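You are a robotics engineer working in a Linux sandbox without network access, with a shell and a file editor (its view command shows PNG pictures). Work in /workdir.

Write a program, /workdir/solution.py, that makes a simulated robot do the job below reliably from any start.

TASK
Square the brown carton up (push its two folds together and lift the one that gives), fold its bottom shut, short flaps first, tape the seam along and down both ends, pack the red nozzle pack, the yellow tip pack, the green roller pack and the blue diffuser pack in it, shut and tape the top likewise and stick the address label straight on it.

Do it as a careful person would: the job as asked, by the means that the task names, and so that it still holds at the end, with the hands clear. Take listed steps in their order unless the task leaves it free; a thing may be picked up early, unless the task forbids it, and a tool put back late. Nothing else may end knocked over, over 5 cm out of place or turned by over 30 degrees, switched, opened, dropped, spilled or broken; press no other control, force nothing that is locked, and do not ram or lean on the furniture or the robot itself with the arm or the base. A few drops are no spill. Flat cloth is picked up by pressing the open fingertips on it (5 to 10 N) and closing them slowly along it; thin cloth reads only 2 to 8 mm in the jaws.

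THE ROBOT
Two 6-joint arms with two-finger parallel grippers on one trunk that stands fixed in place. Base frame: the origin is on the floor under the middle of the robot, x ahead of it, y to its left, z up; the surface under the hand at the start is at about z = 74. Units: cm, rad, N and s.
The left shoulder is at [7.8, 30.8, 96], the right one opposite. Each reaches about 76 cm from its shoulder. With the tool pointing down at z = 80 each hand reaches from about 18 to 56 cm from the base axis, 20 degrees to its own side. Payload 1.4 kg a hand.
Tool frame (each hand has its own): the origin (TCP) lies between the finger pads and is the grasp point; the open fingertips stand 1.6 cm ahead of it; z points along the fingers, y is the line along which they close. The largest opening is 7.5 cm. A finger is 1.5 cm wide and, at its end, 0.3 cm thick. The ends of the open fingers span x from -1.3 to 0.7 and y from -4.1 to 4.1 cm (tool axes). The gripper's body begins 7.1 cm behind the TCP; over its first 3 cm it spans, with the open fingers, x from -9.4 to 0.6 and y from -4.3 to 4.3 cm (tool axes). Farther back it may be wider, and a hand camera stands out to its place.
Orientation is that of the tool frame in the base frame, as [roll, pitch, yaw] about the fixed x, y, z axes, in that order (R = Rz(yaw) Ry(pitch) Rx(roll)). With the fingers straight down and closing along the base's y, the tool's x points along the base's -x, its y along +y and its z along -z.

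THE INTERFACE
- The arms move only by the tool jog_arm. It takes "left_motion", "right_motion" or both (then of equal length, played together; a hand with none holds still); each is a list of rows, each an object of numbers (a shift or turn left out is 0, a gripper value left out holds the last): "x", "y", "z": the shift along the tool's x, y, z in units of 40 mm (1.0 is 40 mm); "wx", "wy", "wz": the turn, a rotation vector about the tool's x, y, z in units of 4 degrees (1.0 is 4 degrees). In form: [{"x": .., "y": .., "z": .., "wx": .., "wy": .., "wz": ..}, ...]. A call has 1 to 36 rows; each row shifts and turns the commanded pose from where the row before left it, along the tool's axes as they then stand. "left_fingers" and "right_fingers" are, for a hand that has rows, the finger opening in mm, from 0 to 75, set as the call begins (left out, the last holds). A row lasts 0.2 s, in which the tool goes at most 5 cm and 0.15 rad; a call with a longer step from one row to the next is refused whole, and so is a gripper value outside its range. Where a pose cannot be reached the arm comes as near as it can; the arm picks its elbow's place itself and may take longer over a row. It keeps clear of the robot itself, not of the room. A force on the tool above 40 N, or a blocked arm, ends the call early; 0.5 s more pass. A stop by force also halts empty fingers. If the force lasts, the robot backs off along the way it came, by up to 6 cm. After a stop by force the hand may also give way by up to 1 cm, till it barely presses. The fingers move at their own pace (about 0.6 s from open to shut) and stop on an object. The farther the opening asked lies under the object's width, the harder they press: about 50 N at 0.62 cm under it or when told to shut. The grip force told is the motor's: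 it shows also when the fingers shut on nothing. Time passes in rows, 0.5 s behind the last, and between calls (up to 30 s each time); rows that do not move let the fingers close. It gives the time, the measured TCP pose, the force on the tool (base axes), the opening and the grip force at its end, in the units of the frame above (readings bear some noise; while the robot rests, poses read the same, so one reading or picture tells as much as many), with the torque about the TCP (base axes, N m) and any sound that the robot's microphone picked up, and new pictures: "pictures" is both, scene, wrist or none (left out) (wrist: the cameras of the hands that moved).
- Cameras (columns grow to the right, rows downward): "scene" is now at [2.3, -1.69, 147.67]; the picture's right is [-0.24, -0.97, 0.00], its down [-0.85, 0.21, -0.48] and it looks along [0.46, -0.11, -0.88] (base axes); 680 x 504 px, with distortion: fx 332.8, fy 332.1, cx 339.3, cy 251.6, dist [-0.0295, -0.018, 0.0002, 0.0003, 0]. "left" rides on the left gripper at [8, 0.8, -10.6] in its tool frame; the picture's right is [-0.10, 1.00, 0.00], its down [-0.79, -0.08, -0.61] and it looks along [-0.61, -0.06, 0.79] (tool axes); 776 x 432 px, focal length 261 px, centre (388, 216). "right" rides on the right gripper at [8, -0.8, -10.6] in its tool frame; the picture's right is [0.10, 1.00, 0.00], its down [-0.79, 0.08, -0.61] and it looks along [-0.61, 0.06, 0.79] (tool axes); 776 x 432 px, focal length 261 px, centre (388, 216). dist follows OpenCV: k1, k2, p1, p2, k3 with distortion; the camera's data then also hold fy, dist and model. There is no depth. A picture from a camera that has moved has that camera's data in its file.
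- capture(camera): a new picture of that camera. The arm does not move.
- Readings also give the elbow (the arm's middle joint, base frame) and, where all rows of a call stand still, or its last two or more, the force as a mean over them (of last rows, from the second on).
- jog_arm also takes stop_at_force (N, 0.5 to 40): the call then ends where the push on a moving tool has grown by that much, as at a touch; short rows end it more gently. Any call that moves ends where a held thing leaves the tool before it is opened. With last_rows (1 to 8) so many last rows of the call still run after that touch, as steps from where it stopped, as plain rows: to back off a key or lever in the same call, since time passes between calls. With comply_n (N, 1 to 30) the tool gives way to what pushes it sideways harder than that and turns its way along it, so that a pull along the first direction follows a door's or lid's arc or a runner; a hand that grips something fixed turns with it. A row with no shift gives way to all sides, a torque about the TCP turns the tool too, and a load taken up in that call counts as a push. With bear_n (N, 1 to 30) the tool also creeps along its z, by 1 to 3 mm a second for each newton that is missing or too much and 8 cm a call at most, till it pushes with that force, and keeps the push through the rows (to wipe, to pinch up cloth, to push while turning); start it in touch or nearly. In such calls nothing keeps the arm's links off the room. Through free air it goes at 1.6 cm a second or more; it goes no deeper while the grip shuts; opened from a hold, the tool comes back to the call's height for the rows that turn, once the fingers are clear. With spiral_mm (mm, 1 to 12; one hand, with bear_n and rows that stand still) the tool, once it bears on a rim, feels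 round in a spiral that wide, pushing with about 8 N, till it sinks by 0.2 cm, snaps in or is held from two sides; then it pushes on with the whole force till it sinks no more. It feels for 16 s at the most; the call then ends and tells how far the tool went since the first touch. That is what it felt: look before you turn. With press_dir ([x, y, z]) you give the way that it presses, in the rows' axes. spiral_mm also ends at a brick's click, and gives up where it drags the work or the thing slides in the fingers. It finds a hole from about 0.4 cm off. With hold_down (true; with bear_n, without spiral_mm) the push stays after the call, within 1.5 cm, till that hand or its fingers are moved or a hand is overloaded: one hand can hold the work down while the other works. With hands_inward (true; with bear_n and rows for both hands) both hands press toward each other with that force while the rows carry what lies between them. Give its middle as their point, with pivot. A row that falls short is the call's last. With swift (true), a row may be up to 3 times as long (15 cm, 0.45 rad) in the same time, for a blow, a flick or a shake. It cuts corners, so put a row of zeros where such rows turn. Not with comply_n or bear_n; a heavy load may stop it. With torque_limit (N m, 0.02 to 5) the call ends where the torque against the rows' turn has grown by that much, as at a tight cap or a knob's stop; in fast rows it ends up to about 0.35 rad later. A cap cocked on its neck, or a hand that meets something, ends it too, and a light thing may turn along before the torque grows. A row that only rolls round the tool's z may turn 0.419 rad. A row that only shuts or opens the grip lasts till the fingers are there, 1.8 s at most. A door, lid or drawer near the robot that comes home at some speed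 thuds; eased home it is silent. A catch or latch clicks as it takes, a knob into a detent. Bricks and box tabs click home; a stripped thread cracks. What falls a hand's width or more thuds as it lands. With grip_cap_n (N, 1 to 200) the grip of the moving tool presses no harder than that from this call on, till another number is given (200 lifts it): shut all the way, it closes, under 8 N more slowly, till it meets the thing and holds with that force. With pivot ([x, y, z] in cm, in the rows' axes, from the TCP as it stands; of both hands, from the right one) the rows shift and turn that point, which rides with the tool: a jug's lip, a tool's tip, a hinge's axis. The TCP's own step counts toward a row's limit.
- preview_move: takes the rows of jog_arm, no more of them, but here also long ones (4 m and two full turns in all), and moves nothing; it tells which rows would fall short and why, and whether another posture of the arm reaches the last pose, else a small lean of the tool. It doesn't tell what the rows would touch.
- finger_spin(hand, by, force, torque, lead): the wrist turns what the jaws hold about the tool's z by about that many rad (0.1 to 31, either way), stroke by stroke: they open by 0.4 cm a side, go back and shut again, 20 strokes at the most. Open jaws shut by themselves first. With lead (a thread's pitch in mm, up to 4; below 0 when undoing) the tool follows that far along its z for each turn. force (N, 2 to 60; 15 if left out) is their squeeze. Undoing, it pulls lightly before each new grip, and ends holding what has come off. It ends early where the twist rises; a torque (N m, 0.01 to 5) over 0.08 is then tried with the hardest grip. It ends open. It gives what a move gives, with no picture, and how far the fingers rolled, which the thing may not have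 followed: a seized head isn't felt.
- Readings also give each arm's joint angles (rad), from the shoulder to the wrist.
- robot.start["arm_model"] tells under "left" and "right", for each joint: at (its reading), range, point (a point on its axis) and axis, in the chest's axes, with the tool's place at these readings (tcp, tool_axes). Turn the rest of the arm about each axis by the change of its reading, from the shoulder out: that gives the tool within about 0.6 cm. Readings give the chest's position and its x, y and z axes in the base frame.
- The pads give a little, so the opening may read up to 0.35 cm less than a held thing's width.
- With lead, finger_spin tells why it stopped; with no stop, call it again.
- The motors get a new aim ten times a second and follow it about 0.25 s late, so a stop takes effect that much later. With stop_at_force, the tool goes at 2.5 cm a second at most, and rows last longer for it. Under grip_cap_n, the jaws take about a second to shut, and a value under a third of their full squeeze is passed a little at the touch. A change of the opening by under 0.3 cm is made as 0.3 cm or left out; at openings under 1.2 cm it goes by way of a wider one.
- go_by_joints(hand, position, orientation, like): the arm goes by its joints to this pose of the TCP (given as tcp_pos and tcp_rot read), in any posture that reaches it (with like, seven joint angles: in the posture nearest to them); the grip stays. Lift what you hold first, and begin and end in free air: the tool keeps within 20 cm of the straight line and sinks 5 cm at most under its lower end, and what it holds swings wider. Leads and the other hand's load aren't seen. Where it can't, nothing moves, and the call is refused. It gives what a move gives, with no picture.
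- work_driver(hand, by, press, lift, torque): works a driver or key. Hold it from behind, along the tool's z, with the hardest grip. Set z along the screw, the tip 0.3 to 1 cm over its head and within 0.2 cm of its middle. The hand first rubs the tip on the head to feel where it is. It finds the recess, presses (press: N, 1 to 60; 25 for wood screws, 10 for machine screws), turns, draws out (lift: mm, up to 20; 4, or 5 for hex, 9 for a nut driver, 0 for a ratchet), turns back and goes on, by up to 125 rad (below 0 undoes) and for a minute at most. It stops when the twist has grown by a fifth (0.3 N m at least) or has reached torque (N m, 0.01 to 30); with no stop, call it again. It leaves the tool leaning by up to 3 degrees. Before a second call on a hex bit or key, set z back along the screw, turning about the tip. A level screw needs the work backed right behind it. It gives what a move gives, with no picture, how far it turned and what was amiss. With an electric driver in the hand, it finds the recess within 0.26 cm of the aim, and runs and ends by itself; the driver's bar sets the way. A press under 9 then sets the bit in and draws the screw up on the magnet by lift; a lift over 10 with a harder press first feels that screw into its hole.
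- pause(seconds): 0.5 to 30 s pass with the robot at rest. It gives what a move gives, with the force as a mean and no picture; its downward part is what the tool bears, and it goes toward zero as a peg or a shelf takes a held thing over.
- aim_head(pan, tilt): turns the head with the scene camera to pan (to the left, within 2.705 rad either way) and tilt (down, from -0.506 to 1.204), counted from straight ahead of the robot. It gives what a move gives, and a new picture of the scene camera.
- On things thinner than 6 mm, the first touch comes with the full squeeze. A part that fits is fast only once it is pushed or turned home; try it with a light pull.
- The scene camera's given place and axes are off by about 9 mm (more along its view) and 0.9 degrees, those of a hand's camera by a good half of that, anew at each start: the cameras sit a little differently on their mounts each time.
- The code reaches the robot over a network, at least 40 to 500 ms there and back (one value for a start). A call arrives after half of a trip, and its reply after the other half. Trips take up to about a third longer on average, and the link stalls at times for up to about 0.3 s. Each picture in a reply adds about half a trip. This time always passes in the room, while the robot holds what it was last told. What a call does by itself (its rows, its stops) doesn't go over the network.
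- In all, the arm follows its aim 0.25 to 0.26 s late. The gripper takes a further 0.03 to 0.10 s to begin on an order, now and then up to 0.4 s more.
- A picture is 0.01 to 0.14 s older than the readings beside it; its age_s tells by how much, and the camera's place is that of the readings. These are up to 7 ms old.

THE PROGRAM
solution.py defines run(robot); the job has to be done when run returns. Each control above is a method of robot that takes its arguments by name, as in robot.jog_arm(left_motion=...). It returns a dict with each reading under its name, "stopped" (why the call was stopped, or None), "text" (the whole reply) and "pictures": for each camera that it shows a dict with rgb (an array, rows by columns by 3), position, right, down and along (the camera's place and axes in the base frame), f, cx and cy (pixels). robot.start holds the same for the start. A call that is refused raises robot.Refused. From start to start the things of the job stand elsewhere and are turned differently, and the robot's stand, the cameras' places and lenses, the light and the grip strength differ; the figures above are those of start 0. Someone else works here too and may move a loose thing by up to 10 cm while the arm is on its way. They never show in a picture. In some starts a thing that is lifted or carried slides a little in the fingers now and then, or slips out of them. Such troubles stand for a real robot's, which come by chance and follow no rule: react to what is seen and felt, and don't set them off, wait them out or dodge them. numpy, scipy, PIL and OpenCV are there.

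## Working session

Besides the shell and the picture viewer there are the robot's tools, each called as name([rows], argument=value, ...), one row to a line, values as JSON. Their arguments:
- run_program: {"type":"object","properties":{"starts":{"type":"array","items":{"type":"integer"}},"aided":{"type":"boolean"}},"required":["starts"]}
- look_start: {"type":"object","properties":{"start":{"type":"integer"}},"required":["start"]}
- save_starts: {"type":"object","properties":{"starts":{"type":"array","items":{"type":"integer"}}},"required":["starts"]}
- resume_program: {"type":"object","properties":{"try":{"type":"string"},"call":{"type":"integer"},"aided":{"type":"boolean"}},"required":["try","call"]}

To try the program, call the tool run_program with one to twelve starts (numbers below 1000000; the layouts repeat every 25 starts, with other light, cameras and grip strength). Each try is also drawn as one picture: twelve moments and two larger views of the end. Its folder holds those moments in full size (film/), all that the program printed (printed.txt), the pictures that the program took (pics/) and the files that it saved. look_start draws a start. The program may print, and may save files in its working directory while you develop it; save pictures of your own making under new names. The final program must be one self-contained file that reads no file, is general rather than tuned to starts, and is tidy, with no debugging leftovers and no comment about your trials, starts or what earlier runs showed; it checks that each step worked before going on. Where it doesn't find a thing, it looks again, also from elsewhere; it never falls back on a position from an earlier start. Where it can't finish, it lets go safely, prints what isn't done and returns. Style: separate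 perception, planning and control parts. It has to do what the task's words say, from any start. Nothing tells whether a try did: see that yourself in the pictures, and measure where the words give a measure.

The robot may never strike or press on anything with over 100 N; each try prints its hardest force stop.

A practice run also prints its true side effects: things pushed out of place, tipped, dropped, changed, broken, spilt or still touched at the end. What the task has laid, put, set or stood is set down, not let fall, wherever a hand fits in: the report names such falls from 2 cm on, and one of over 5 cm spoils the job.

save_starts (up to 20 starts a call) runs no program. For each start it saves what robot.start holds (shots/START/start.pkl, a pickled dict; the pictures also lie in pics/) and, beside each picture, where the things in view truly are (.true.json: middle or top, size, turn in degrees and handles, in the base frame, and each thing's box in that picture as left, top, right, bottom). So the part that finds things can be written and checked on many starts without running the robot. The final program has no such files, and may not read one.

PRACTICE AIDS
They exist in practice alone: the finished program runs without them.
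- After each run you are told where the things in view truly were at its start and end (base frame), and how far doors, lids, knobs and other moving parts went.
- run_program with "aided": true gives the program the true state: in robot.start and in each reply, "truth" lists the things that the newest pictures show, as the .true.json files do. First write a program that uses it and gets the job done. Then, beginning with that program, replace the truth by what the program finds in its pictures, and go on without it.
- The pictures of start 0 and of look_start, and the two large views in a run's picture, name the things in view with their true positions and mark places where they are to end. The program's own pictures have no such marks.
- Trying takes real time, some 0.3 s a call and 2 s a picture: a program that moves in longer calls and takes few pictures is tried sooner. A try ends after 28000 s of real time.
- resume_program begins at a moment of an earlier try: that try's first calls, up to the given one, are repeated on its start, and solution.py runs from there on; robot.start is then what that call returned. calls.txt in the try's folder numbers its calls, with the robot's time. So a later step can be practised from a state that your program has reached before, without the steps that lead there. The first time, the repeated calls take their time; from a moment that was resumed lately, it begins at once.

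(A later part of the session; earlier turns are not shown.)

```bash
cd /workdir; wc -l src/*.py; cat src/a_geometry.py
```

```text
   306 src/a_geometry.py
   460 src/b_perception.py
   132 src/c_planning.py
   573 src/c_poses.py
   164 src/d_control.py
   742 src/e_job.py
  2377 total
import contextlib
import functools
import itertools
import math
from collections import namedtuple

import cv2
import numpy as np
from scipy import optimize
from scipy.spatial.transform import Rotation

# =====================================================================================================================
# Geometry: frames, the arms' kinematics and the sizes of the things. Lengths are in cm, angles in degrees unless said.
# =====================================================================================================================

AHEAD, LEFT, UP = np.eye(3)
TABLE = 74.0
SIDES = ("left", "right")
INWARD = {"left": -1.0, "right": 1.0}

Pose = namedtuple("Pose", "p R")
Block = namedtuple("Block", "centre R half")


def vec(*values):
    return np.array(values, float)


def norm(v):
    return float(np.linalg.norm(v))


def unit(v):
    return np.asarray(v, float) / norm(v)


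def sin(angle):
    return math.sin(math.radians(angle))


def cos(angle):
    return math.cos(math.radians(angle))


def wrap(angle, period=360.0):
    return (angle + period / 2) % period - period / 2


def rot_x(angle):
    c, s = cos(angle), sin(angle)
    return np.array([[1, 0, 0], [0, c, -s], [0, s, c]])


def rot_y(angle):
    c, s = cos(angle), sin(angle)
    return np.array([[c, 0, s], [0, 1, 0], [-s, 0, c]])


def rot_z(angle):
    c, s = cos(angle), sin(angle)
    return np.array([[c, -s, 0], [s, c, 0], [0, 0, 1]])


def turn_of(R):
    """The rotation vector (rad) of a rotation matrix."""
    return cv2.Rodrigues(np.asarray(R, float))[0].ravel()


def turned_by(w):
    """The rotation matrix of a rotation vector (rad)."""
    return cv2.Rodrigues(np.asarray(w, float))[0]


def angle_between(Ra, Rb):
    return math.degrees(math.acos(np.clip((np.trace(Ra.T @ Rb) - 1) / 2, -1, 1)))


def pointing(pitch, yaw=0.0, roll=0.0):
    """Tool axes with the fingers down, then leaning forward by pitch and to the left by roll, then turned by yaw."""
    return rot_z(yaw) @ rot_x(roll) @ rot_y(-pitch) @ np.diag([-1.0, 1.0, -1.0])


def tool_axes(z, x):
    """Tool axes with the fingers along z and the camera's side towards x."""
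    z = unit(z)
    x = unit(x - z * np.dot(x, z))
    return np.column_stack([x, np.cross(z, x), z])


def leaning(azimuth, lean, camera):
    """Tool axes with one finger above the other, leaning towards an azimuth, and the camera to the left (1) or right (-1)."""
    return tool_axes(rot_z(azimuth) @ vec(sin(lean), 0, -cos(lean)), rot_z(azimuth) @ LEFT * camera)


TIP = vec(0.0, 0.0, 1.6)
FINGER_THICKNESS, FULL_OPENING = 0.3, 7.5


def finger_edge(sign, opening=0.0):
    """The outer edge of one fingertip, in tool axes."""
    return TIP + LEFT * sign * (opening / 2 + FINGER_THICKNESS)


def placing(point, R, offset=TIP):
    """The tool pose that puts a point of the hand (offset, in tool axes) on a point of the room."""
    return Pose(point - R @ offset, R)


def shifted(pose, shift):
    return Pose(pose.p + shift, pose.R)


def between(a, b, t):
    return Pose(a.p + (b.p - a.p) * t, a.R @ turned_by(turn_of(a.R.T @ b.R) * t))


# An arm's links, its joints' limits (rad) and their stiffness (N m / rad).
SHOULDER = {side: vec(6.01, -30.0 * INWARD[side], 96.02) for side in SIDES}
SHOULDER_OUT, UPPER_ARM, FOREARM, FOREARM_BEND, WRIST_LINK, HAND_LINK, HAND_CRANK = 2.0, 26.4, 25.225, 0.24, 7.39, 16.64, 4.4
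JOINT_LOW = vec(-2.583, -1.536, 0.035, -1.536, 0.035, -2.059)
JOINT_HIGH = vec(3.019, 2.059, 3.054, 1.536, 3.107, 2.059)
JOINT_STIFFNESS = vec(80, 80, 80, 10, 10, 10)
STRAIGHTEST = FOREARM_BEND + 0.22
CAMERA_HEAD = vec(8.3, 0.8, -11.2)
STAND_FRONT, STAND_TOP = 16.0, 85.5


def solve_joints(side, pose):
    """The joint angles for a tool pose, and by how much (rad) the tightest joint stays within its limits."""
    m = INWARD[side]
    wrist = pose.p - HAND_LINK * pose.R[:, 2] - HAND_CRANK * pose.R[:, 0] - SHOULDER[side]
    pan = math.atan2(wrist[1], wrist[0])
    local = rot_z(-math.degrees(pan)) @ pose.R
    bend = math.asin(min(1.0, max(-1.0, -local[1, 2])))
    pitch = (math.atan2(local[0, 2], local[2, 2]) + 1.0) % (2 * math.pi) - 1.0
    roll = math.atan2(local[1, 0], local[1, 1])
    out = math.hypot(wrist[0], wrist[1]) - SHOULDER_OUT - WRIST_LINK * math.sin(pitch)
    high = wrist[2] - WRIST_LINK * math.cos(pitch)
    span = math.hypot(out, high)
    elbow = math.acos(min(1.0, max(-1.0, (span ** 2 - UPPER_ARM ** 2 - FOREARM ** 2) / (2 * UPPER_ARM * FOREARM))))
    lift = math.atan2(out, high) - math.atan2(FOREARM * math.sin(elbow), UPPER_ARM + FOREARM * math.cos(elbow))
    q = vec(m * pan, lift, elbow + FOREARM_BEND, pitch - lift - elbow - FOREARM_BEND, math.pi / 2 + m * bend, m * roll)
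    return q, min((q - JOINT_LOW).min(), (JOINT_HIGH - q).min(), (UPPER_ARM + FOREARM - span) / 12.0)


def arm_chain(side, q):
    """For joint angles: the places and axes of the six joints, and the tool pose."""
    m = INWARD[side]
    plane = rot_z(math.degrees(m * q[0]))
    pitch = q[1] + q[2] + q[3]
    places = [SHOULDER[side], SHOULDER[side] + SHOULDER_OUT * plane[:, 0]]
    for length, angle in ((UPPER_ARM, q[1]), (FOREARM, q[1] + q[2] - FOREARM_BEND), (WRIST_LINK, pitch)):
        places.append(places[-1] + length * (math.sin(angle) * plane[:, 0] + math.cos(angle) * UP))
    wrist = plane @ rot_y(math.degrees(pitch))
    R = wrist @ rot_x(math.degrees(m * (q[4] - math.pi / 2))) @ rot_z(math.degrees(m * q[5]))
    axes = [m * UP, plane[:, 1], plane[:, 1], plane[:, 1], m * wrist[:, 0], m * R[:, 2]]
    tool = Pose(places[4] + HAND_LINK * R[:, 2] + HAND_CRANK * R[:, 0], R)
    return np.array(places + [places[4]]), np.array(axes), tool


def reach_margin(side, *poses):
    """How well the arm reaches all these poses, with its camera clear of the stand and the table; below zero it cannot."""
    least = np.inf
    for pose in poses:
        x, _, z = pose.p + pose.R @ (CAMERA_HEAD * vec(1, -INWARD[side], 1))
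        room = min(math.hypot(max(x - STAND_FRONT, 0), max(z - STAND_TOP, 0)) - 3.0, z - TABLE - 3.5)
        least = min(least, solve_joints(side, pose)[1], room / 12.0)
    return least


def within_reach(side, pose):
    """The pose itself, or the one that the arm comes to with its joints held just within their limits."""
    q, margin = solve_joints(side, pose)
    if margin > 0.01 and q[2] > STRAIGHTEST:
        return pose
    q[1] -= max(STRAIGHTEST - q[2], 0) / 2
    q[3] -= max(STRAIGHTEST - q[2], 0) / 2
    q[2] = max(q[2], STRAIGHTEST)
    return arm_chain(side, np.clip(q, JOINT_LOW + 0.012, JOINT_HIGH - 0.012))[2]


def bearing(side, pose, *loads):
    """The command under which the soft arm stands at a pose while the hand exerts forces; a load is (point, force in N)."""
    q = solve_joints(side, pose)[0]
    places, axes, tool = arm_chain(side, q)
    torques = sum(np.einsum("ij,ij->i", np.cross((point - places) / 100.0, force), axes) for point, force in loads)
    moved = arm_chain(side, q + torques / JOINT_STIFFNESS)[2]
    return Pose(pose.p + moved.p - tool.p, moved.R @ tool.R.T @ pose.R)


def azimuth_of(way):
    return math.degrees(math.atan2(way[1], way[0]))


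def yaw_of(R):
    return azimuth_of(R[:, 0])


def azimuth_from(side, point):
    """The direction in which an arm stretches towards a point."""
    return azimuth_of(point - SHOULDER[side])


def on_table(x, y, yaw):
    """A frame that lies on the table."""
    return Pose(vec(x, y, TABLE), rot_z(yaw))


def spot(frame, x, y, z):
    """A point given in a frame."""
    return frame.p + frame.R @ vec(x, y, z)


def block(centre, yaw, size):
    return Block(np.asarray(centre, float), rot_z(yaw), np.asarray(size, float) / 2)


def block_on(frame, size, x=0.0, y=0.0):
    """A block that stands on a frame's plane."""
    return Block(spot(frame, x, y, size[2] / 2), frame.R, np.asarray(size, float) / 2)


def corners(solid):
    return solid.centre + np.array(list(itertools.product((-1, 1), repeat=3))) * solid.half @ solid.R.T


def clearance(balls, blocks):
    """The least distance between balls and blocks; below zero they overlap."""
    least = np.inf
    for centre, R, half in blocks:
        beyond = np.abs((balls[:, :3] - centre) @ R) - half
        distance = np.linalg.norm(np.maximum(beyond, 0), axis=1) + np.minimum(beyond.max(axis=1), 0)
        least = min(least, (distance - balls[:, 3]).min())
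    return least


def gap_between(solid, blocks):
    """The distance along the table between a block that stands on it and other blocks; below zero they overlap."""
    across = [np.linspace(-half, half, 2 + int(half)) for half in solid.half[:2]]
    points = [vec(*(solid.centre + solid.R @ vec(x, y, 0))[:2], TABLE, 0.0) for x, y in itertools.product(*across)]
    return clearance(np.array(points), [Block(centre, R, half + UP * 50.0) for centre, R, half in blocks])


def edge_distance(table, points):
    """How far the outermost of the points lies within the table's edges."""
    return float((table.half[:2] - np.abs((np.atleast_2d(points) - table.centre) @ table.R)[:, :2]).min())


def within(table, points, margin=0.0):
    return edge_distance(table, points) > margin


def alike(a, b, distance, angle):
    return norm(a.p - b.p) < distance and angle_between(a.R, b.R) < angle


# The carton: its frame lies under its middle, with y along the seam. While it is flat, the frame lies under the middle
# of the lower long wall, with the bottom flaps towards -x and the fold that gives on the -y side.
HALF_WIDTH, HALF_LENGTH, FLAP = 7.85, 11.35, 7.5
HALF_TUBE = 12.55
FLAT_SIZE, FLAT_MIDDLE = (2 * HALF_TUBE, 37.0, 1.0), -7.5
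BOTTOM_UP, UPRIGHT = 17.85, 10.45
FOLD_BRACED, FOLD_GIVING, SHORT_WALL = 11.0, -26.0, 15.0

# The upper flaps of the standing box, in the order of folding: the hand that folds it, that hand's sideways lean and its
# opening, the flap's outward direction, how far out and how far above the box's top its hinge lies, its half length,
# the force (N) that folds it and the angle that it springs back to. Two spread fingers keep the box from spinning.
Flap = namedtuple("Flap", "side lean opening out half rise reach force rest")
SHORT_FLAPS = Flap("left", 18, 0.0, LEFT, 11.15, -0.6, 7.4, 4.8, 90.0), Flap("right", 18, 0.0, -LEFT, 11.15, -0.6, 7.4, 4.8, 90.0)
LONG_FLAPS = Flap("left", 42, 0.0, AHEAD, 7.7, -0.25, 11.0, 7.0, 53.0), Flap("right", 0, 7.4, -AHEAD, 7.7, -0.25, 11.0, 7.0, 53.0)
FLAPS = SHORT_FLAPS + LONG_FLAPS

PACKS = {"red": (8.0, 5.4, 3.0), "yellow": (6.2, 4.2, 2.8), "green": (4.6, 4.6, 3.2), "blue": (7.2, 3.6, 3.0)}

# A pack on the table: the frame under its middle, and its length, width and height as it lies there.
Pack = namedtuple("Pack", "p R size")

# The label's frame lies under its middle, with x towards the back of the feeder.
LABEL_LENGTH, LABEL_WIDTH, FEEDER_HEIGHT = 11.4, 7.6, 7.5

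# The tape gun: x runs from the handle to the roller, z along the roll's axis; lying, its middle is at GUN_HEIGHT.
GUN_HEIGHT, TAPE_WIDTH = 2.9, 4.8
GUN_ROLL, ROLL_RADIUS = vec(3.75, 0.85, 0.0), 5.4
GUN_ROLLER, ROLLER_RADIUS = vec(14.15, -5.05, 0.0), 1.2
GUN_HANDLE = Block(vec(-8.7, -1.75, 0.0), np.eye(3), vec(6.3, 1.3, 1.1))


def flat_block(frame):
    return block_on(frame, FLAT_SIZE, y=FLAT_MIDDLE)


def box_block(frame, height):
    return block_on(frame, (2 * HALF_WIDTH, 2 * HALF_LENGTH, height))


def pack_block(pack):
    return block_on(pack, pack.size)


def feeder_block(label):
    return block_on(label, (11.8, 12.0, FEEDER_HEIGHT), x=2.6)


def gun_blocks(frame):
    return [block_on(frame, (12.6, 2.6, 4.0), -8.7, -1.75), block_on(frame, (10.8, 10.8, 5.6), 3.75, 0.85),
            block_on(frame, (8.0, 7.5, 5.8), 12.0, -2.7)]
```

```bash
cd /workdir; cat src/c_poses.py
```

```text
# --- The flat carton ---

# A fingertip that presses on something flat: where (in that thing's frame) and how the hand leans.
Press = namedtuple("Press", "point lean swing camera")
LEANS = tuple(itertools.product((25, 35, 45, 55, 62, 68), (0, -30, 30), (-1, 1)))


def press_pose(side, frame, press, height=0.0, force=None):
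    point = spot(frame, *press.point) + UP * height
    pose = placing(point, leaning(azimuth_from(side, point) + press.swing, press.lean, press.camera), finger_edge(-press.camera))
    return pose if force is None else bearing(side, pose, (point, force))


def plan_press(side, frames, points, blocks, table, touched=()):
    """How a fingertip can press on one of the points of a flat thing all along its frames."""
    def rate(press):
        if not all(within(table, spot(frame, *press.point), 2.5) for frame in frames):
            return -1.0
        poses = [press_pose(side, frame, press) for frame in frames] + [press_pose(side, frames[0], press, 3.0)]
        return fitness(side, poses, hand_balls(side, 0.0), blocks, touched)

    return best_of([Press(point, *lean) for point in points for lean in LEANS], rate,
                   lambda press: 0.001 * (abs(press.lean - 35) + abs(press.swing)) + 0.01 * (press.camera != INWARD[side])
                   + 0.01 * points.index(press.point))


def plan_pull(pack, blocks, table):
    """Frames and a press by which a fingertip, hooked over a pack's far edge, draws it nearer; None if there are none."""
    for side in sorted(SIDES, key=lambda side: norm(pack.p - SHOULDER[side])):
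        for swing in (0, 25, -25):
            away = rot_z(azimuth_from(side, pack.p) + swing) @ AHEAD
            frames = sweep(pack, shifted(pack, -3.5 * away), 3)
            edge = 0.5 / np.abs(pack.R.T @ away / pack.size).max()
            if min(gap_between(block_on(frame, pack.size), blocks) for frame in frames[1:]) > 0.5:
                press = plan_press(side, frames, [tuple(pack.R.T @ away * (edge + 1.3) + UP * (pack.size[2] - 0.4))], blocks, table)
                if press:
                    return frames, {side: press}
    return None


def sweep(start, goal, count=5):
    return [between(start, goal, t) for t in np.linspace(0, 1, count)]


def plan_drag(start, goal, blocks, table):
    """Frames and two presses that drag the flat carton to a goal, or as far towards it as one go allows; None if none do."""
    points = {"left": [(x, y, 1.1) for y in (5, 8, 0) for x in (0, -4, 4, 9, -9)],
              "right": [(x, y, 1.3) for y in (-19, -15, -23) for x in (0, -4, 4, 9, -9)]}
    for part in (1.0, 0.6, 0.35):
        frames = sweep(start, between(start, goal, part))
        presses = {side: plan_press(side, frames, points[side], blocks, table) for side in SIDES}
        if all(presses.values()) and all(ball_clearance(*[arm_balls(side, press_pose(side, frame, presses[side]), hand_balls(side, 0.0))
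                                                          for side in SIDES]) > 2.0 for frame in frames):
            return frames, presses
    return None


FORK_OPENING, OVERBEND, NEAREST_TUBE = 0.5, 135.0, 40.5
BRACING_TIP, FORK_TIP = finger_edge(1), finger_edge(-1, FORK_OPENING)


def bracing_pose(carton, point, angle=0.0, force=np.zeros(3)):
    """The left fingertip at the fold that stays down; it leans and then backs away as the short walls pass an angle."""
    point = point + carton.R @ LEFT * max(0.0, 9.2 * math.tan(math.radians(max(angle - 90, 0))) - 5.0)
    pose = placing(point, leaning(yaw_of(carton.R) - 65, np.interp(angle, (30, 105), (28, 58)), -1), BRACING_TIP)
    return bearing("left", pose, (point, force))


def fork_pose(carton, point, force=np.zeros(3)):
    """The right fingertips, a little apart, at the fold that gives."""
    return bearing("right", placing(point, leaning(yaw_of(carton.R) + 65, 40, 1), FORK_TIP), (point, force))


def fold_arc(angle, radius=SHORT_WALL):
    """How far the fold that gives has come, in the carton's frame, when the short walls stand at an angle."""
    return vec(0.0, SHORT_WALL - radius * cos(angle), radius * sin(angle) - 0.5)


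def plan_squaring_place(carton, station, blocks, table, bother):
    """Where the flat carton is best squared: where it lies, unless a place by the station is worth the bother."""
    def rate(frame):
        braced, giving = spot(frame, 0, FOLD_BRACED, 0), spot(frame, 0, FOLD_GIVING, 0)
        along = frame.R @ LEFT
        if not within(table, [braced + 3 * along, giving - 3 * along, frame.p], 6.0):
            return -1.0
        swept = min(gap_between(flat_block(f), blocks) for f in sweep(carton, frame)[1:]) - min(gap_between(flat_block(carton), blocks), 1.5)
        left = [bracing_pose(frame, braced + 0.5 * UP, angle) for angle in (0, 105, OVERBEND)]
        right = [fork_pose(frame, giving - 3.5 * along)] + [fork_pose(frame, giving + frame.R @ fold_arc(angle)) for angle in (60, OVERBEND)]
        return min(0.05 + swept / 10, (frame.p[0] - NEAREST_TUBE) / 20, fitness("left", left, hand_balls("left", 0.0), blocks), fitness("right", right, hand_balls("right", FORK_OPENING), blocks))

    def cost(frame):
        offset = frame.p - station.p + 7.0 * LEFT
        return 0.008 * norm(offset * vec(1, 0.7, 0)) + 0.003 * abs(yaw_of(frame.R) + 3) + bother * (frame is not carton)

    places = [on_table(station.p[0] + x, station.p[1] + y, yaw) for x in range(-6, 5, 2) for y in range(-11, 6, 2) for yaw in (-15, -3, 9)]
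    return best_of([carton] + places, rate, cost)


# --- The open tube, which a squeeze on its walls would shear: it is stood up by its upper long flap, and shifted by two corners ---

# How the left hand nips the flap: from where, how far left of its middle, and how far it bends the flap out at first.
Nip = namedtuple("Nip", "azimuth along bend")
NIP_DEPTH = 2.3
NIPS = [Nip(*values) for values in itertools.product(range(-70, -34, 5), (3.5, 4.5), (20, 26, 32))]


def tube_frame(place, roll):
    """The middle of the tube, rolled so far about the edge over which it comes to stand on a place."""
    R = place.R @ rot_y(roll)
    return Pose(spot(place, -HALF_WIDTH, 0, 0) + R @ vec(-HALF_TUBE, 0, HALF_WIDTH), R)


def nip_pose(frame, nip, bend=0.0, lift=None, back=0.0):
    """The hand on the flap when that is bent out by an angle; till the jaws shut, the flap may be lifted less than that."""
    hinge = spot(frame, FLAP - HALF_TUBE, nip.along, LONG_FLAPS[0].half)
    point = hinge - frame.R @ rot_y(bend if lift is None else lift) @ AHEAD * (FLAP - NIP_DEPTH + back)
    return Pose(point, frame.R @ rot_y(bend) @ leaning(nip.azimuth, 90, 1))


def plan_standing_up(start, end, blocks):
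    """The left hand's way that draws the lying tube near while it is low and then tips it up on a place, or None. The jaws
    open at the first pose, are round the flap at the third and shut from the fifth to the last but one."""
    drawn = sweep(Pose(spot(start, HALF_TUBE + HALF_WIDTH, 0, 0), start.R), end)
    frames = [tube_frame(drawn[min(roll // 10, 4)], roll) for roll in range(0, 91, 10)]
    solid = Block(*frames[0], vec(HALF_TUBE, HALF_LENGTH, HALF_WIDTH))
    short_walls = [Block(spot(frames[0], 0, way * HALF_LENGTH, 0), frames[0].R, vec(HALF_TUBE, 0.3, HALF_WIDTH)) for way in (-1, 1)]

    def way(nip):
        taking = [nip_pose(frames[0], nip, nip.bend, nip.bend * lift, back) for lift, back in ((0, 6.2), (0, 5.0), (0, 0), (0.5, 0))]
        taking[0] = shifted(taking[0], UP * 2.2)
        carrying = [shifted(nip_pose(frame, nip, nip.bend * max(1 - k / 3, 0)), -0.4 * UP) for k, frame in enumerate(frames)]
        return taking + carrying + [placing(*nip_pose(frames[-1], nip, -12, 0, 5.5), 3.0 * UP)]

    def rate(nip):
        poses, hand = way(nip), hand_balls("left", FULL_OPENING)
        return min(0.5 * fitness("left", poses[2:3], hand * vec(1, 1, 1, 1.5), short_walls, [solid]) + 0.075,
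                   fitness("left", poses[:3] + poses[4:], hand, [*blocks, *ROBOT_BLOCKS]))

    nip = best_of(NIPS, rate, lambda nip: 0.001 * (nip.along + nip.bend - nip.azimuth))
    return nip and way(nip)


CUPPED, CUP_STAND_OFF, CUP_FORCE = 10.2, 7.2, 3.0
DIAGONAL = unit(vec(HALF_WIDTH, -HALF_LENGTH, 0))
CUP_AXES = {"left": pointing(48, azimuth_of(DIAGONAL)), "right": pointing(6, azimuth_of(DIAGONAL), 26)}


def cup_pose(side, box, gap=0.0, force=0.0):
    """The open jaws round the flaps at one of the two corners of the standing tube that tend to be sharp."""
    inward = box.R @ DIAGONAL * -INWARD[side]
    point = box.p - inward * (CUPPED + gap) + UP * (BOTTOM_UP + 3.0)
    return bearing(side, placing(point, box.R @ CUP_AXES[side]), (point, inward * force))


# --- Squeezing the box between two fingertips; a frame then stands for the point between them ---

Hold = namedtuple("Hold", "pitch lean half", defaults=[HALF_LENGTH])
LEVEL_HOLDS = tuple(Hold(pitch, lean) for pitch in range(-30, 100, 10) for lean in (24, 30, 40, 50, 60))
ROLLING_HOLDS = tuple(Hold(pitch, lean) for pitch in range(50, 95, 5) for lean in (35, 45, 55))
LIGHT_SQUEEZE, FIRM_SQUEEZE, STAND_OFF = 5.5, 8.0, 2.8


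def squeeze_pose(side, frame, hold, gap=0.0, force=0.0):
    forward, inward = rot_y(-hold.pitch), INWARD[side] * LEFT
    R = tool_axes(forward @ -UP * cos(hold.lean) + inward * sin(hold.lean), forward @ -AHEAD)
    point = frame.p - frame.R @ inward * (hold.half + gap)
    pose = placing(point, frame.R @ R, finger_edge(INWARD[side]))
    return bearing(side, pose, (point, frame.R @ inward * force + 0.5 * UP)) if force else pose


def plan_holds(frames, holds, carton, blocks, least=0.0):
    """For both hands, a hold that lasts through the frames; None if there is none."""
    def rate(side, hold):
        hand = hand_balls(side, 0.0)
        poses = [squeeze_pose(side, frame, hold) for frame in frames[1::2]] + [squeeze_pose(side, frames[k], hold, STAND_OFF) for k in (0, -1)]
        commands = [squeeze_pose(side, frame, hold, 0.0, FIRM_SQUEEZE) for frame in frames[::2]]
        return min(reach_margin(side, *commands), 0.03 + fitness(side, [squeeze_pose(side, frames[0], hold)], hand, [], [carton]),
                   fitness(side, poses, hand, [*blocks, *ROBOT_BLOCKS])) - least

    chosen = {side: best_of(holds, functools.partial(rate, side), lambda hold: 0.0006 * abs(hold.lean - 43)) for side in SIDES}
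    return chosen if all(chosen.values()) else None


def plan_shift(box, goal, form, blocks):
    """Where the box can be slid and turned to, the goal or part of the way, with the frames and holds for it; or None.
    A standing box is held by that pair of walls which faces the hands best."""
    for part, (aside, least) in itertools.product((1.0, 0.6, 0.35), ((0.0, 0.04), (-4.5, 0.04), (0.0, 0.0), (-4.5, 0.0))):
        place = between(box, goal, part)
        turns = sorted((0, -90, 90) if form.standing else (0,), key=lambda turn: abs(yaw_of(between(box, place, 0.5).R) + turn))
        for turn in turns[:2]:
            frames = [Pose(frame.p + frame.R @ rot_z(turn) @ vec(aside, 0, form.firm), frame.R @ rot_z(turn)) for frame in sweep(box, place)]
            holds = plan_holds(frames, [hold._replace(half=HALF_WIDTH) if turn else hold for hold in LEVEL_HOLDS], form.solid(box), blocks, least)
            if holds:
                return place, frames, holds
    return None


def plan_roll(start, end, ahead, carton, blocks):
    """Frames and holds that roll the box forward onto the face that lies ahead of the grip; None if none do."""
    high = start.p[2] - TABLE

    def edge(angle):
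        return rot_y(angle) @ vec(ahead, 0, -high)

    def landed(angle):
        return Pose(spot(end, -high, 0, 0) - end.R @ edge(angle), end.R)

    for turn in (90, 85, 80, 75, 70):
        frames = [start]
        for t in np.linspace(0, 1, 7):
            p, R = between(start, landed(turn), t)
            frames.append(Pose(vec(*p[:2], TABLE + 1.5 - edge(turn * t)[2]), R @ rot_y(turn * t)))
        frames += [Pose(landed(angle).p - UP * sink, end.R @ rot_y(turn)) for angle, sink in ((turn, 0), (45 + turn / 2, 0.3), (90, 0.3))]
        holds = plan_holds(frames, ROLLING_HOLDS, carton, blocks, 0.03)
        if holds:
            return frames, holds
    return None


# --- The flaps ---

# A flap springs back by two fifths, so the short ones are bent far into the box.
FLAP_STAND_OFF, TUCKED = 5.2, 148.0

# The way of a hand that folds one flap: how far inside and above the hinge its tip is, its pitch and its efforts inward and down.
SINGLE_FOLD = ((-5.7, 6.3, 4, 0.0, 0.0), (-3.2, 5.0, 4, 0.15, 0.0), (-0.5, 4.6, 4, 0.75, 0.5), (2.6, 3.4, 4, 0.75, 0.6),
               (4.5, 1.8, 18, 0.3, 0.7), (5.3, 0.0, 32, 0.0, 1.3))


def flap_pose(box, top, flap, inside, above, pitch, inward=0.0, down=0.0, lean=1.0):
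    """A fingertip at a flap's hinge. At a low pitch the fingers' sloping backs push the flap by its edge."""
    tip = spot(box, *flap.out * (flap.half - inside) + UP * (top + flap.rise + above))
    axes = pointing(pitch, azimuth_of(-flap.out), -INWARD[flap.side] * flap.lean * lean)
    return bearing(flap.side, placing(tip, box.R @ axes), (tip, -flap.force * (inward * box.R @ flap.out + down * UP)))


def tucking_pose(box, top, flap, angle, effort=0.0, back=0.0):
    """The fingertip on a short flap that stands at an angle, or that far back from it."""
    radius, way = np.interp(angle, (90, 130), (5.9, 6.2)), np.interp(angle, (35, 75, 90, 140), (28, 66, 88, 140))
    pitch = np.interp(angle, (0, 15, 35, 60, 90, 130, TUCKED), (9, 14, 21, 34, 38, 24, 20))
    return flap_pose(box, top, flap, radius * sin(angle) - back, radius * cos(angle) + 0.25 * back, pitch,
                     min(effort, 1.5) * cos(way), effort * sin(way), np.interp(angle, (30, 70), (1, 0)))


def single_fold(box, top, flap, opposite):
    """Both hands' poses while one of them folds a flap and the other braces the wall under the opposite one."""
    return [{flap.side: flap_pose(box, top, flap, *step),
             opposite.side: flap_pose(box, top, opposite, -0.8 - 3.0 * (k == 0), -2.2, BRACING_PITCH[opposite.side], 0.8 * step[3], 0.0, 1.0 + 0.4 * (opposite.lean > 30))}
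            for k, step in enumerate(SINGLE_FOLD)]


BRACING_PITCH = {"left": 45, "right": 58}


def flap_angle(box, top, flap, tip):
    """The angle of a flap on which a fingertip lies; zero if that has slid down to the hinge."""
    inward, high = flap.half - (tip - box.p) @ box.R @ flap.out, tip[2] - TABLE - top - flap.rise
    return math.degrees(math.atan2(inward, high)) if math.hypot(inward, high) > 3.0 else 0.0


def folding_fitness(box, top, blocks):
    steps = single_fold(box, top, *LONG_FLAPS)[::2] + single_fold(box, top, *LONG_FLAPS[::-1])[::2]
    return min(fitness(flap.side, [step[flap.side] for step in steps], hand_balls(flap.side, flap.opening), blocks) for flap in LONG_FLAPS)


def spreading_way(box, top, side, pitch, lean):
    """A shut hand's poses from above the open box to the inside of a long flap, and bending that outward."""
    def at(out, above, force=0.0):
< truncated lines 271-299 >
... pack, its pitch, how far off its middle the pack is held, and
# by how much the jaws turn the pack as they shut.
Pick = namedtuple("Pick", "azimuth pitch overhang skew", defaults=[0])


def pick_pose(pack, pick, height=0.0):
    way = pack.R @ rot_z(pick.azimuth + pick.skew)
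    return Pose(pack.p + way @ vec(pick.overhang, 0, GRIP_HEIGHT + height), way @ pointing(pick.pitch))


def picks_of(pack, overhang, skews=(0,)):
    length, width, _ = pack.size
    overhang = float(np.clip(overhang, 1.5 - length / 2, length / 2 - 1.5))
    return [Pick(azimuth, pitch, overhang, skew) for azimuth in range(0, 360, 90 if length < 5.5 else 180)
            for pitch in (6, 12, 20, 27, 34, 40, 45) for skew in skews if (width + 2 * sin(abs(skew))) / cos(skew) < 6.5]


def pick_fitness(side, pack, pick, blocks):
    return fitness(side, [pick_pose(pack, pick), pick_pose(pack, pick, HOVER)], hand_balls(side, FULL_OPENING), blocks)


def plan_pick(name, pack, blocks, least=0.0):
    """How the left hand takes a pack so that it will lie level in its slot, or None."""
    slot = SLOTS[name]
    picks = [pick for pick in picks_of(pack, slot.overhang) if abs(pick.pitch - slot.pitch) <= 22]
    return best_of(picks, lambda pick: pick_fitness("left", pack, pick, blocks) - least, lambda pick: 0.006 * abs(pick.pitch - slot.pitch))


def plan_set_aside(side, name, pack, blocks, needed, table, standing, margin):
    """A pick and a free place for a pack, outside the needed room, from which the left hand can pack it later; or None."""
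    def rate(option):
        pick, place = option
        solid, straight = pack_block(place), pick._replace(skew=0)
        if not within(table, corners(solid), margin) or reach_margin(side, pick_pose(place, straight)) < 0.02:
            return -1.0
        room = min(gap_between(solid, needed) + 2.8 - margin, gap_between(solid, blocks) - margin)
        if room < 0 or not plan_pick(name, place, [*blocks, *standing], 0.04):
            return -1.0
        return min(0.08 + room / 25, usable[pick], pick_fitness(side, place, straight, blocks))

    usable = {pick: pick_fitness(side, pack, pick, blocks) - 0.02 for pick in picks_of(pack, 0.0, (0, 14, -14, 27, -27, 38, -38))}
    picks = sorted((pick for pick in usable if usable[pick] > 0), key=lambda pick: 0.002 * abs(pick.pitch - 25) + 0.005 * abs(pick.skew) - usable[pick])
    options = [(pick, Pack(*on_table(x, y, azimuth - pick.azimuth), pack.size)) for pick in picks[:3] for azimuth in (-90, -45, 0, 45)
               for x in np.arange(26.0, 66.0, 2.5) for y in np.arange(-10.0, 45.0, 2.5)]
    return best_of(options, rate, lambda option: 0.0012 * norm(option[1].p - vec(42, 38, TABLE)) + 0.003 * abs(option[0].skew))


def packing_pose(box, across, along, height, lean, pitch):
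    return Pose(spot(box, across, along, height), box.R @ rot_y(-lean) @ pointing(pitch, -90))


def packing_way(box, slot):
    """The left hand's poses from above the open box down to a slot."""
    low = BOX_FLOOR + GRIP_HEIGHT
    return [packing_pose(box, *place) for place in ((0, -5.6, 22.0, 6, 38), (0, -6.1, 11.5, 3, 36),
            (slot.across, slot.along - 0.2, low + 3.5, slot.lean, slot.pitch), (slot.across, slot.along, low, slot.lean, slot.pitch))]


def peering_pose(box):
    """The left hand's camera over the floor of the open box."""
    return packing_pose(box, 2.0, 2.0, 22.0, 18, 10)


def plan_station(blocks, table):
    """Where the box stands while it is packed and its short flaps are folded."""
    def rate(box):
        packing = [pose for slot in SLOTS.values() for pose in packing_way(box, slot)]
        return min(0.06 + edge_distance(table, corners(box_block(box, 0))) / 25, 0.04 + gap_between(block_on(box, (26, 24, 1)), blocks) / 25,
                   0.04 + fitness("left", packing, hand_balls("left", 0.0), blocks),
                   *(0.04 + folding_fitness(box, top, SHORT_FLAPS, blocks) for top in (BOTTOM_UP, UPRIGHT)))

    places = [on_table(x, y, 0) for x in range(34, 52) for y in range(-9, 6)]
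    return best_of(places, rate, lambda box: 0.004 * norm(box.p - vec(42.5, -3.5, TABLE)))


def room_needed(station):
    """The room that the box and the hands take at the station, with what the box hides behind it."""
    return [block_on(station, (80.0, 60.0, 10.0), x=22.0, y=-12.0)]


# --- The tape gun ---

GUN_GRASP = Pose(vec(-5.8, -1.75, -0.8), pointing(-12, 180))
GUN_MIDDLE, GUN_WEIGHT = vec(2.2, -1.0, 0.0), 5.0
GUN_BALLS = np.array([(3.75 + 3 * cos(a), 0.85 + 3 * sin(a), 0, 3.0) for a in range(0, 360, 60)] + [(11.5, -2.8, 0, 2.8)]
                     + [(14.15, -5.05, z, 1.3) for z in (-1.7, 1.7)] + [(x, -1.75, 0, 1.6) for x in (-14, -11, -8)], float)
GUN_IN_HAND = np.column_stack([(GUN_BALLS[:, :3] - GUN_GRASP.p) @ GUN_GRASP.R, GUN_BALLS[:, 3]])
WALL = HALF_LENGTH + ROLLER_RADIUS

# Where the roller waits behind the box to be looked at: along the seam, above the box's top, and the gun's lean.
LINING_UP = (-17.5, -2.0, -3)


def gun_grasp_pose(gun, height=0.0):
    return Pose(spot(gun, *(GUN_GRASP.p + UP * (GUN_HEIGHT + height))), gun.R @ GUN_GRASP.R)


def carrying(pose):
    """The command under which the right hand stands at a pose with the gun's weight in it."""
    return bearing("right", pose, (spot(pose, *(GUN_MIDDLE - GUN_GRASP.p) @ GUN_GRASP.R), UP * GUN_WEIGHT))


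def gun_fitness(gun, blocks):
    """Above zero where the gun lies so that it can be taken up for taping."""
    return fitness("right", [gun_grasp_pose(gun, height) for height in (0.0, 8.0)], hand_balls("right", 6.0), blocks)


# How the end of the handle is held to tow the gun over the table; as the jaws shut, they turn the gun by skew.
Tow = namedtuple("Tow", "pitch lean skew")
TOW_POINT = vec(-12.8, -1.75, 0.0)


def towing_pose(gun, tow, height=0.0):
    return placing(spot(gun, *TOW_POINT) + UP * (1.8 + height), gun.R @ pointing(tow.pitch, 0, tow.lean))


def turned_about(frame, point, angle):
    """A frame turned about one of its points."""
    return Pose(spot(Pose(spot(frame, *point), frame.R @ rot_z(angle)), *-point), frame.R @ rot_z(angle))


def gun_sweep(start, goal):
    """The gun's frames on a way along which its roll runs straight."""
    ends = [Pose(spot(frame, *GUN_ROLL), frame.R) for frame in (start, goal)]
    return [Pose(spot(frame, *-GUN_ROLL), frame.R) for frame in sweep(*ends)]


def plan_tow(gun, places, suits, cost, blocks, table):
    """The frames and the hold by which the gun is towed to the cheapest of the places that suits; None if none does."""
    def reached(frame, tow):
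        return fitness("right", [towing_pose(frame, tow, height) for height in (0.0, HOVER)], hand_balls("right", 5.5), blocks)

    tows = [Tow(*values) for values in itertools.product((10, 20, 30, 40, 48), (0, -6, -12), (0, -10, -20, -28))]
    starts = {tow: turned_about(gun, TOW_POINT, tow.skew) for tow in tows}
    margins = {tow: reached(starts[tow], tow) for tow in tows}
    room = min(2.0, *(gap_between(part, blocks) for part in gun_blocks(gun)))

    def tow_to(place):
        return best_of([tow for tow in tows if margins[tow] > 0], lambda tow: min(margins[tow], reached(place, tow)),
                       lambda tow: 0.004 * abs(tow.lean) + 0.003 * abs(tow.skew) + 0.0005 * abs(tow.pitch - 25))

    def rate(place):
        margin = suits(place)
        tow = tow_to(place) if margin > 0 else None
        if tow is None:
            return -1.0
        parts = [part for frame in gun_sweep(starts[tow], place)[1:] for part in gun_blocks(frame)]
        return min(margin, margins[tow] + 0.05, reached(place, tow) + 0.05, edge_distance(table, corners(parts[-2])) / 20,
                   0.1 + (min(gap_between(part, blocks) for part in parts) - room) / 10)

    place = best_of(places, rate, cost)
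    return place and (gun_sweep(starts[tow_to(place)], place), tow_to(place))


def plan_tow_ready(gun, blocks, table):
    """A short tow to where the gun can be taken up."""
    places = [shifted(turned_about(gun, GUN_ROLL, turn), vec(x, y, 0)) for x in range(-24, 13, 3) for y in range(-18, 19, 3)
              for turn in range(-21, 90, 7)]
    return plan_tow(gun, places, lambda place: gun_fitness(place, blocks) - 0.07,
                    lambda place: 0.004 * norm(spot(place, *GUN_ROLL) - spot(gun, *GUN_ROLL)) + 0.0012 * angle_between(place.R, gun.R), blocks, table)


def plan_tow_home(gun, home, blocks, table):
    """A tow back to where the gun was found, as closely as the arm can."""
    places = [shifted(turned_about(home, vec(0, 0, 0), turn), vec(x, y, 0)) for x in (0, -1, -2) for y in (0, 1, 2) for turn in range(0, -21, -4)]
    return plan_tow(gun, places, lambda place: 0.1, lambda place: 0.02 * norm(place.p - home.p) + 0.003 * angle_between(place.R, home.R), blocks, table)


def taping_pose(box, at, lean, roller=GUN_ROLLER, force=None):
    """The right hand when the roller is at a point of the box's frame and the gun's handle leans ahead of it by an angle."""
    way = box.R @ LEFT
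    down = -UP * cos(lean) - way * sin(lean)
    R = np.column_stack([down, np.cross(np.cross(UP, way), down), np.cross(UP, way)])
    point = spot(box, *at)
    pose = Pose(point + R @ (GUN_GRASP.p - roller), R @ GUN_GRASP.R)
    if force is None:
        return pose
    return bearing("right", pose, (point + R @ (GUN_MIDDLE - roller), UP * GUN_WEIGHT), (point, box.R @ vec(0, *force)))


def taping_course(box, top):
    """Some poses of the right hand along the tape's course: before the left hand lets go of the flaps, and after it."""
    first = (LINING_UP, (-WALL - 3.5, -5.5, -10), (-WALL - 1.5, 1.2, -10), (-4.0, 1.2, 0))
    second = ((8.0, 1.2, 52), (WALL, 0.0, 52), (WALL, -6.5, 52), (WALL, -6.5, 22), (WALL + 4.0, -5.5, 22))
    return [[taping_pose(box, (0, along, top + height), lean, force=(0, 0)) for along, height, lean in part] for part in (first, second)]


def plan_hold_down(box, top, blocks):
    """A pose of the shut left hand on the taped box that keeps farthest from the gun at the second end."""
    gun_hand = np.vstack([hand_balls("right", 2.6), GUN_IN_HAND])
    gun_arm = np.vstack([arm_balls("right", pose, gun_hand) for pose in taping_course(box, top)[1]])

    def rate(pose):
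        margin = fitness("left", [pose, shifted(pose, UP * 3)], hand_balls("left", 0.0), blocks)
        return margin if margin < 0.03 else min(margin, 0.03 + ball_clearance(arm_balls("left", pose, hand_balls("left", 0.0)), gun_arm) / 100)

    return best_of([placing(spot(box, 3.8, along, top), pointing(pitch, azimuth)) for along in (-3, -1, 1)
                    for pitch in (30, 40, 50) for azimuth in range(-115, -30, 15)], rate)


def plan_taping_place(station, top, blocks, table):
    """Where and how the box stands while its long flaps are folded and it is taped."""
    gun_hand = np.vstack([hand_balls("right", 2.6), GUN_IN_HAND])

    def rate(box):
        course = sum(taping_course(box, top), [])
        margin = min(reach_margin("right", *course), reach_margin("left", straddle_pose(box, top + 9.0), straddle_pose(box, top, 20)),
                     0.1 + edge_distance(table, corners(box_block(box, 0))) / 30)
        for pose in course if margin > 0 else ():
            margin = min(margin, (clearance(arm_balls("right", pose, gun_hand), blocks) - 1.0) / 15)
        if margin <= 0:
            return margin
        swept = min(gap_between(box_block(frame, 1), blocks) for frame in sweep(station, box))
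        return min(margin, swept / 15, 0.04 + folding_fitness(box, top, blocks))

    places = [on_table(x, y, yaw) for x in np.arange(35, 53, 1.5) for y in np.arange(-18, 8, 1.5) for yaw in (54, 58)]
    return best_of(places, rate, lambda box: 0.003 * norm(box.p - station.p + 3 * LEFT) + 0.002 * abs(yaw_of(box.R) - 57))


# --- The label ---

# How the label is held: the hand's azimuth as seen from the label, how steeply it dips, and the camera's side.
Pinch = namedtuple("Pinch", "swing dip camera")
LABEL_OVERLAP = 1.8


def label_pose(label, pinch, along, height=0.0):
    """The left hand with its fingertips that far onto the label."""
    tip = spot(label, along - LABEL_LENGTH / 2, 0, FEEDER_HEIGHT + height)
    return placing(tip, leaning(yaw_of(label.R) + pinch.swing, 90 - pinch.dip, pinch.camera))


def laying_pose(box, pinch, back, height, turn=0.0):
    """The left hand holding the label by its end over the box's top."""
    tip = spot(box, 0, LABEL_LENGTH / 2 - LABEL_OVERLAP + back, UPRIGHT + height)
    return placing(tip, leaning(yaw_of(box.R) - 90 + pinch.swing + turn, 90 - max(pinch.dip, 22), pinch.camera))


def plan_label(label, box, blocks, table):
    """A place for the box, best where it stands, and a pinch with which the label can be taken and laid on it; or None."""
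    def rate(option):
        place, pinch = option
        solid = box_block(place, UPRIGHT)
        taking = [label_pose(label, pinch, along, height) for along, height in ((LABEL_OVERLAP, 0), (-2.5, 0), (-6, 5))]
        laying = [laying_pose(place, pinch, back, height) for back, height in ((0, 1.2), (0, 7), (7, 3))]
        margin = min(reach_margin("left", *taking, *laying), 0.1 + edge_distance(table, corners(solid)) / 30)
        if margin < 0:
            return margin
        margin = min(margin, fitness("left", taking, hand_balls("left", 3.0), [solid], blocks),
                     fitness("left", laying, hand_balls("left", 0.0), blocks, [solid]) + 0.05, gap_between(solid, blocks) / 15)
        return margin if margin < 0 or place is box or holdable(*place.p[:2], yaw_of(place.R)) else -1.0

    @functools.lru_cache(maxsize=None)
    def holdable(*place):
        frame = on_table(*place)
        return plan_holds([shifted(frame, UP * shut_form(UPRIGHT).firm)] * 2, LEVEL_HOLDS, box_block(frame, UPRIGHT), blocks, 0.02)

    pinches = [Pinch(*values) for values in itertools.product((0, -10, 10, -20, 20, -30, 30), (14, 20, 26), (1, -1))]
    places = [box] + [on_table(box.p[0] + x, y, yaw) for x in (-6, -3, 0) for y in range(-24, 13, 3) for yaw in (0, 15, 30, 45)]
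    return best_of(list(itertools.product(places, pinches)), rate,
                   lambda option: 0.001 * (abs(option[1].swing) + 2 * abs(option[1].dip - 18)) + 0.002 * norm(option[0].p - box.p)
                   + 0.08 * (option[0] is not box))


def plan_dab(box, blocks):
    """The pose of the shut right hand that presses on a point of the label, as a function of that point and the force."""
    def pose(axes, across, along, height, force=0.0):
        point = spot(box, across, along, UPRIGHT + height)
        return bearing("right", placing(point, box.R @ pointing(*axes)), (point, -UP * force))

    def rate(axes):
        return 0.2 + fitness("right", [pose(axes, x, y, 0.0) for x in (-2.2, 2.2) for y in (-4.0, 4.0)], hand_balls("right", 0.0), blocks)

    axes = max(itertools.product((20, 30, 40, 50), (20, 0, -20, -40)), key=lambda axes: min(rate(axes), 0.3) - 0.001 * (axes[0] - axes[1]))
    return functools.partial(pose, axes)
```

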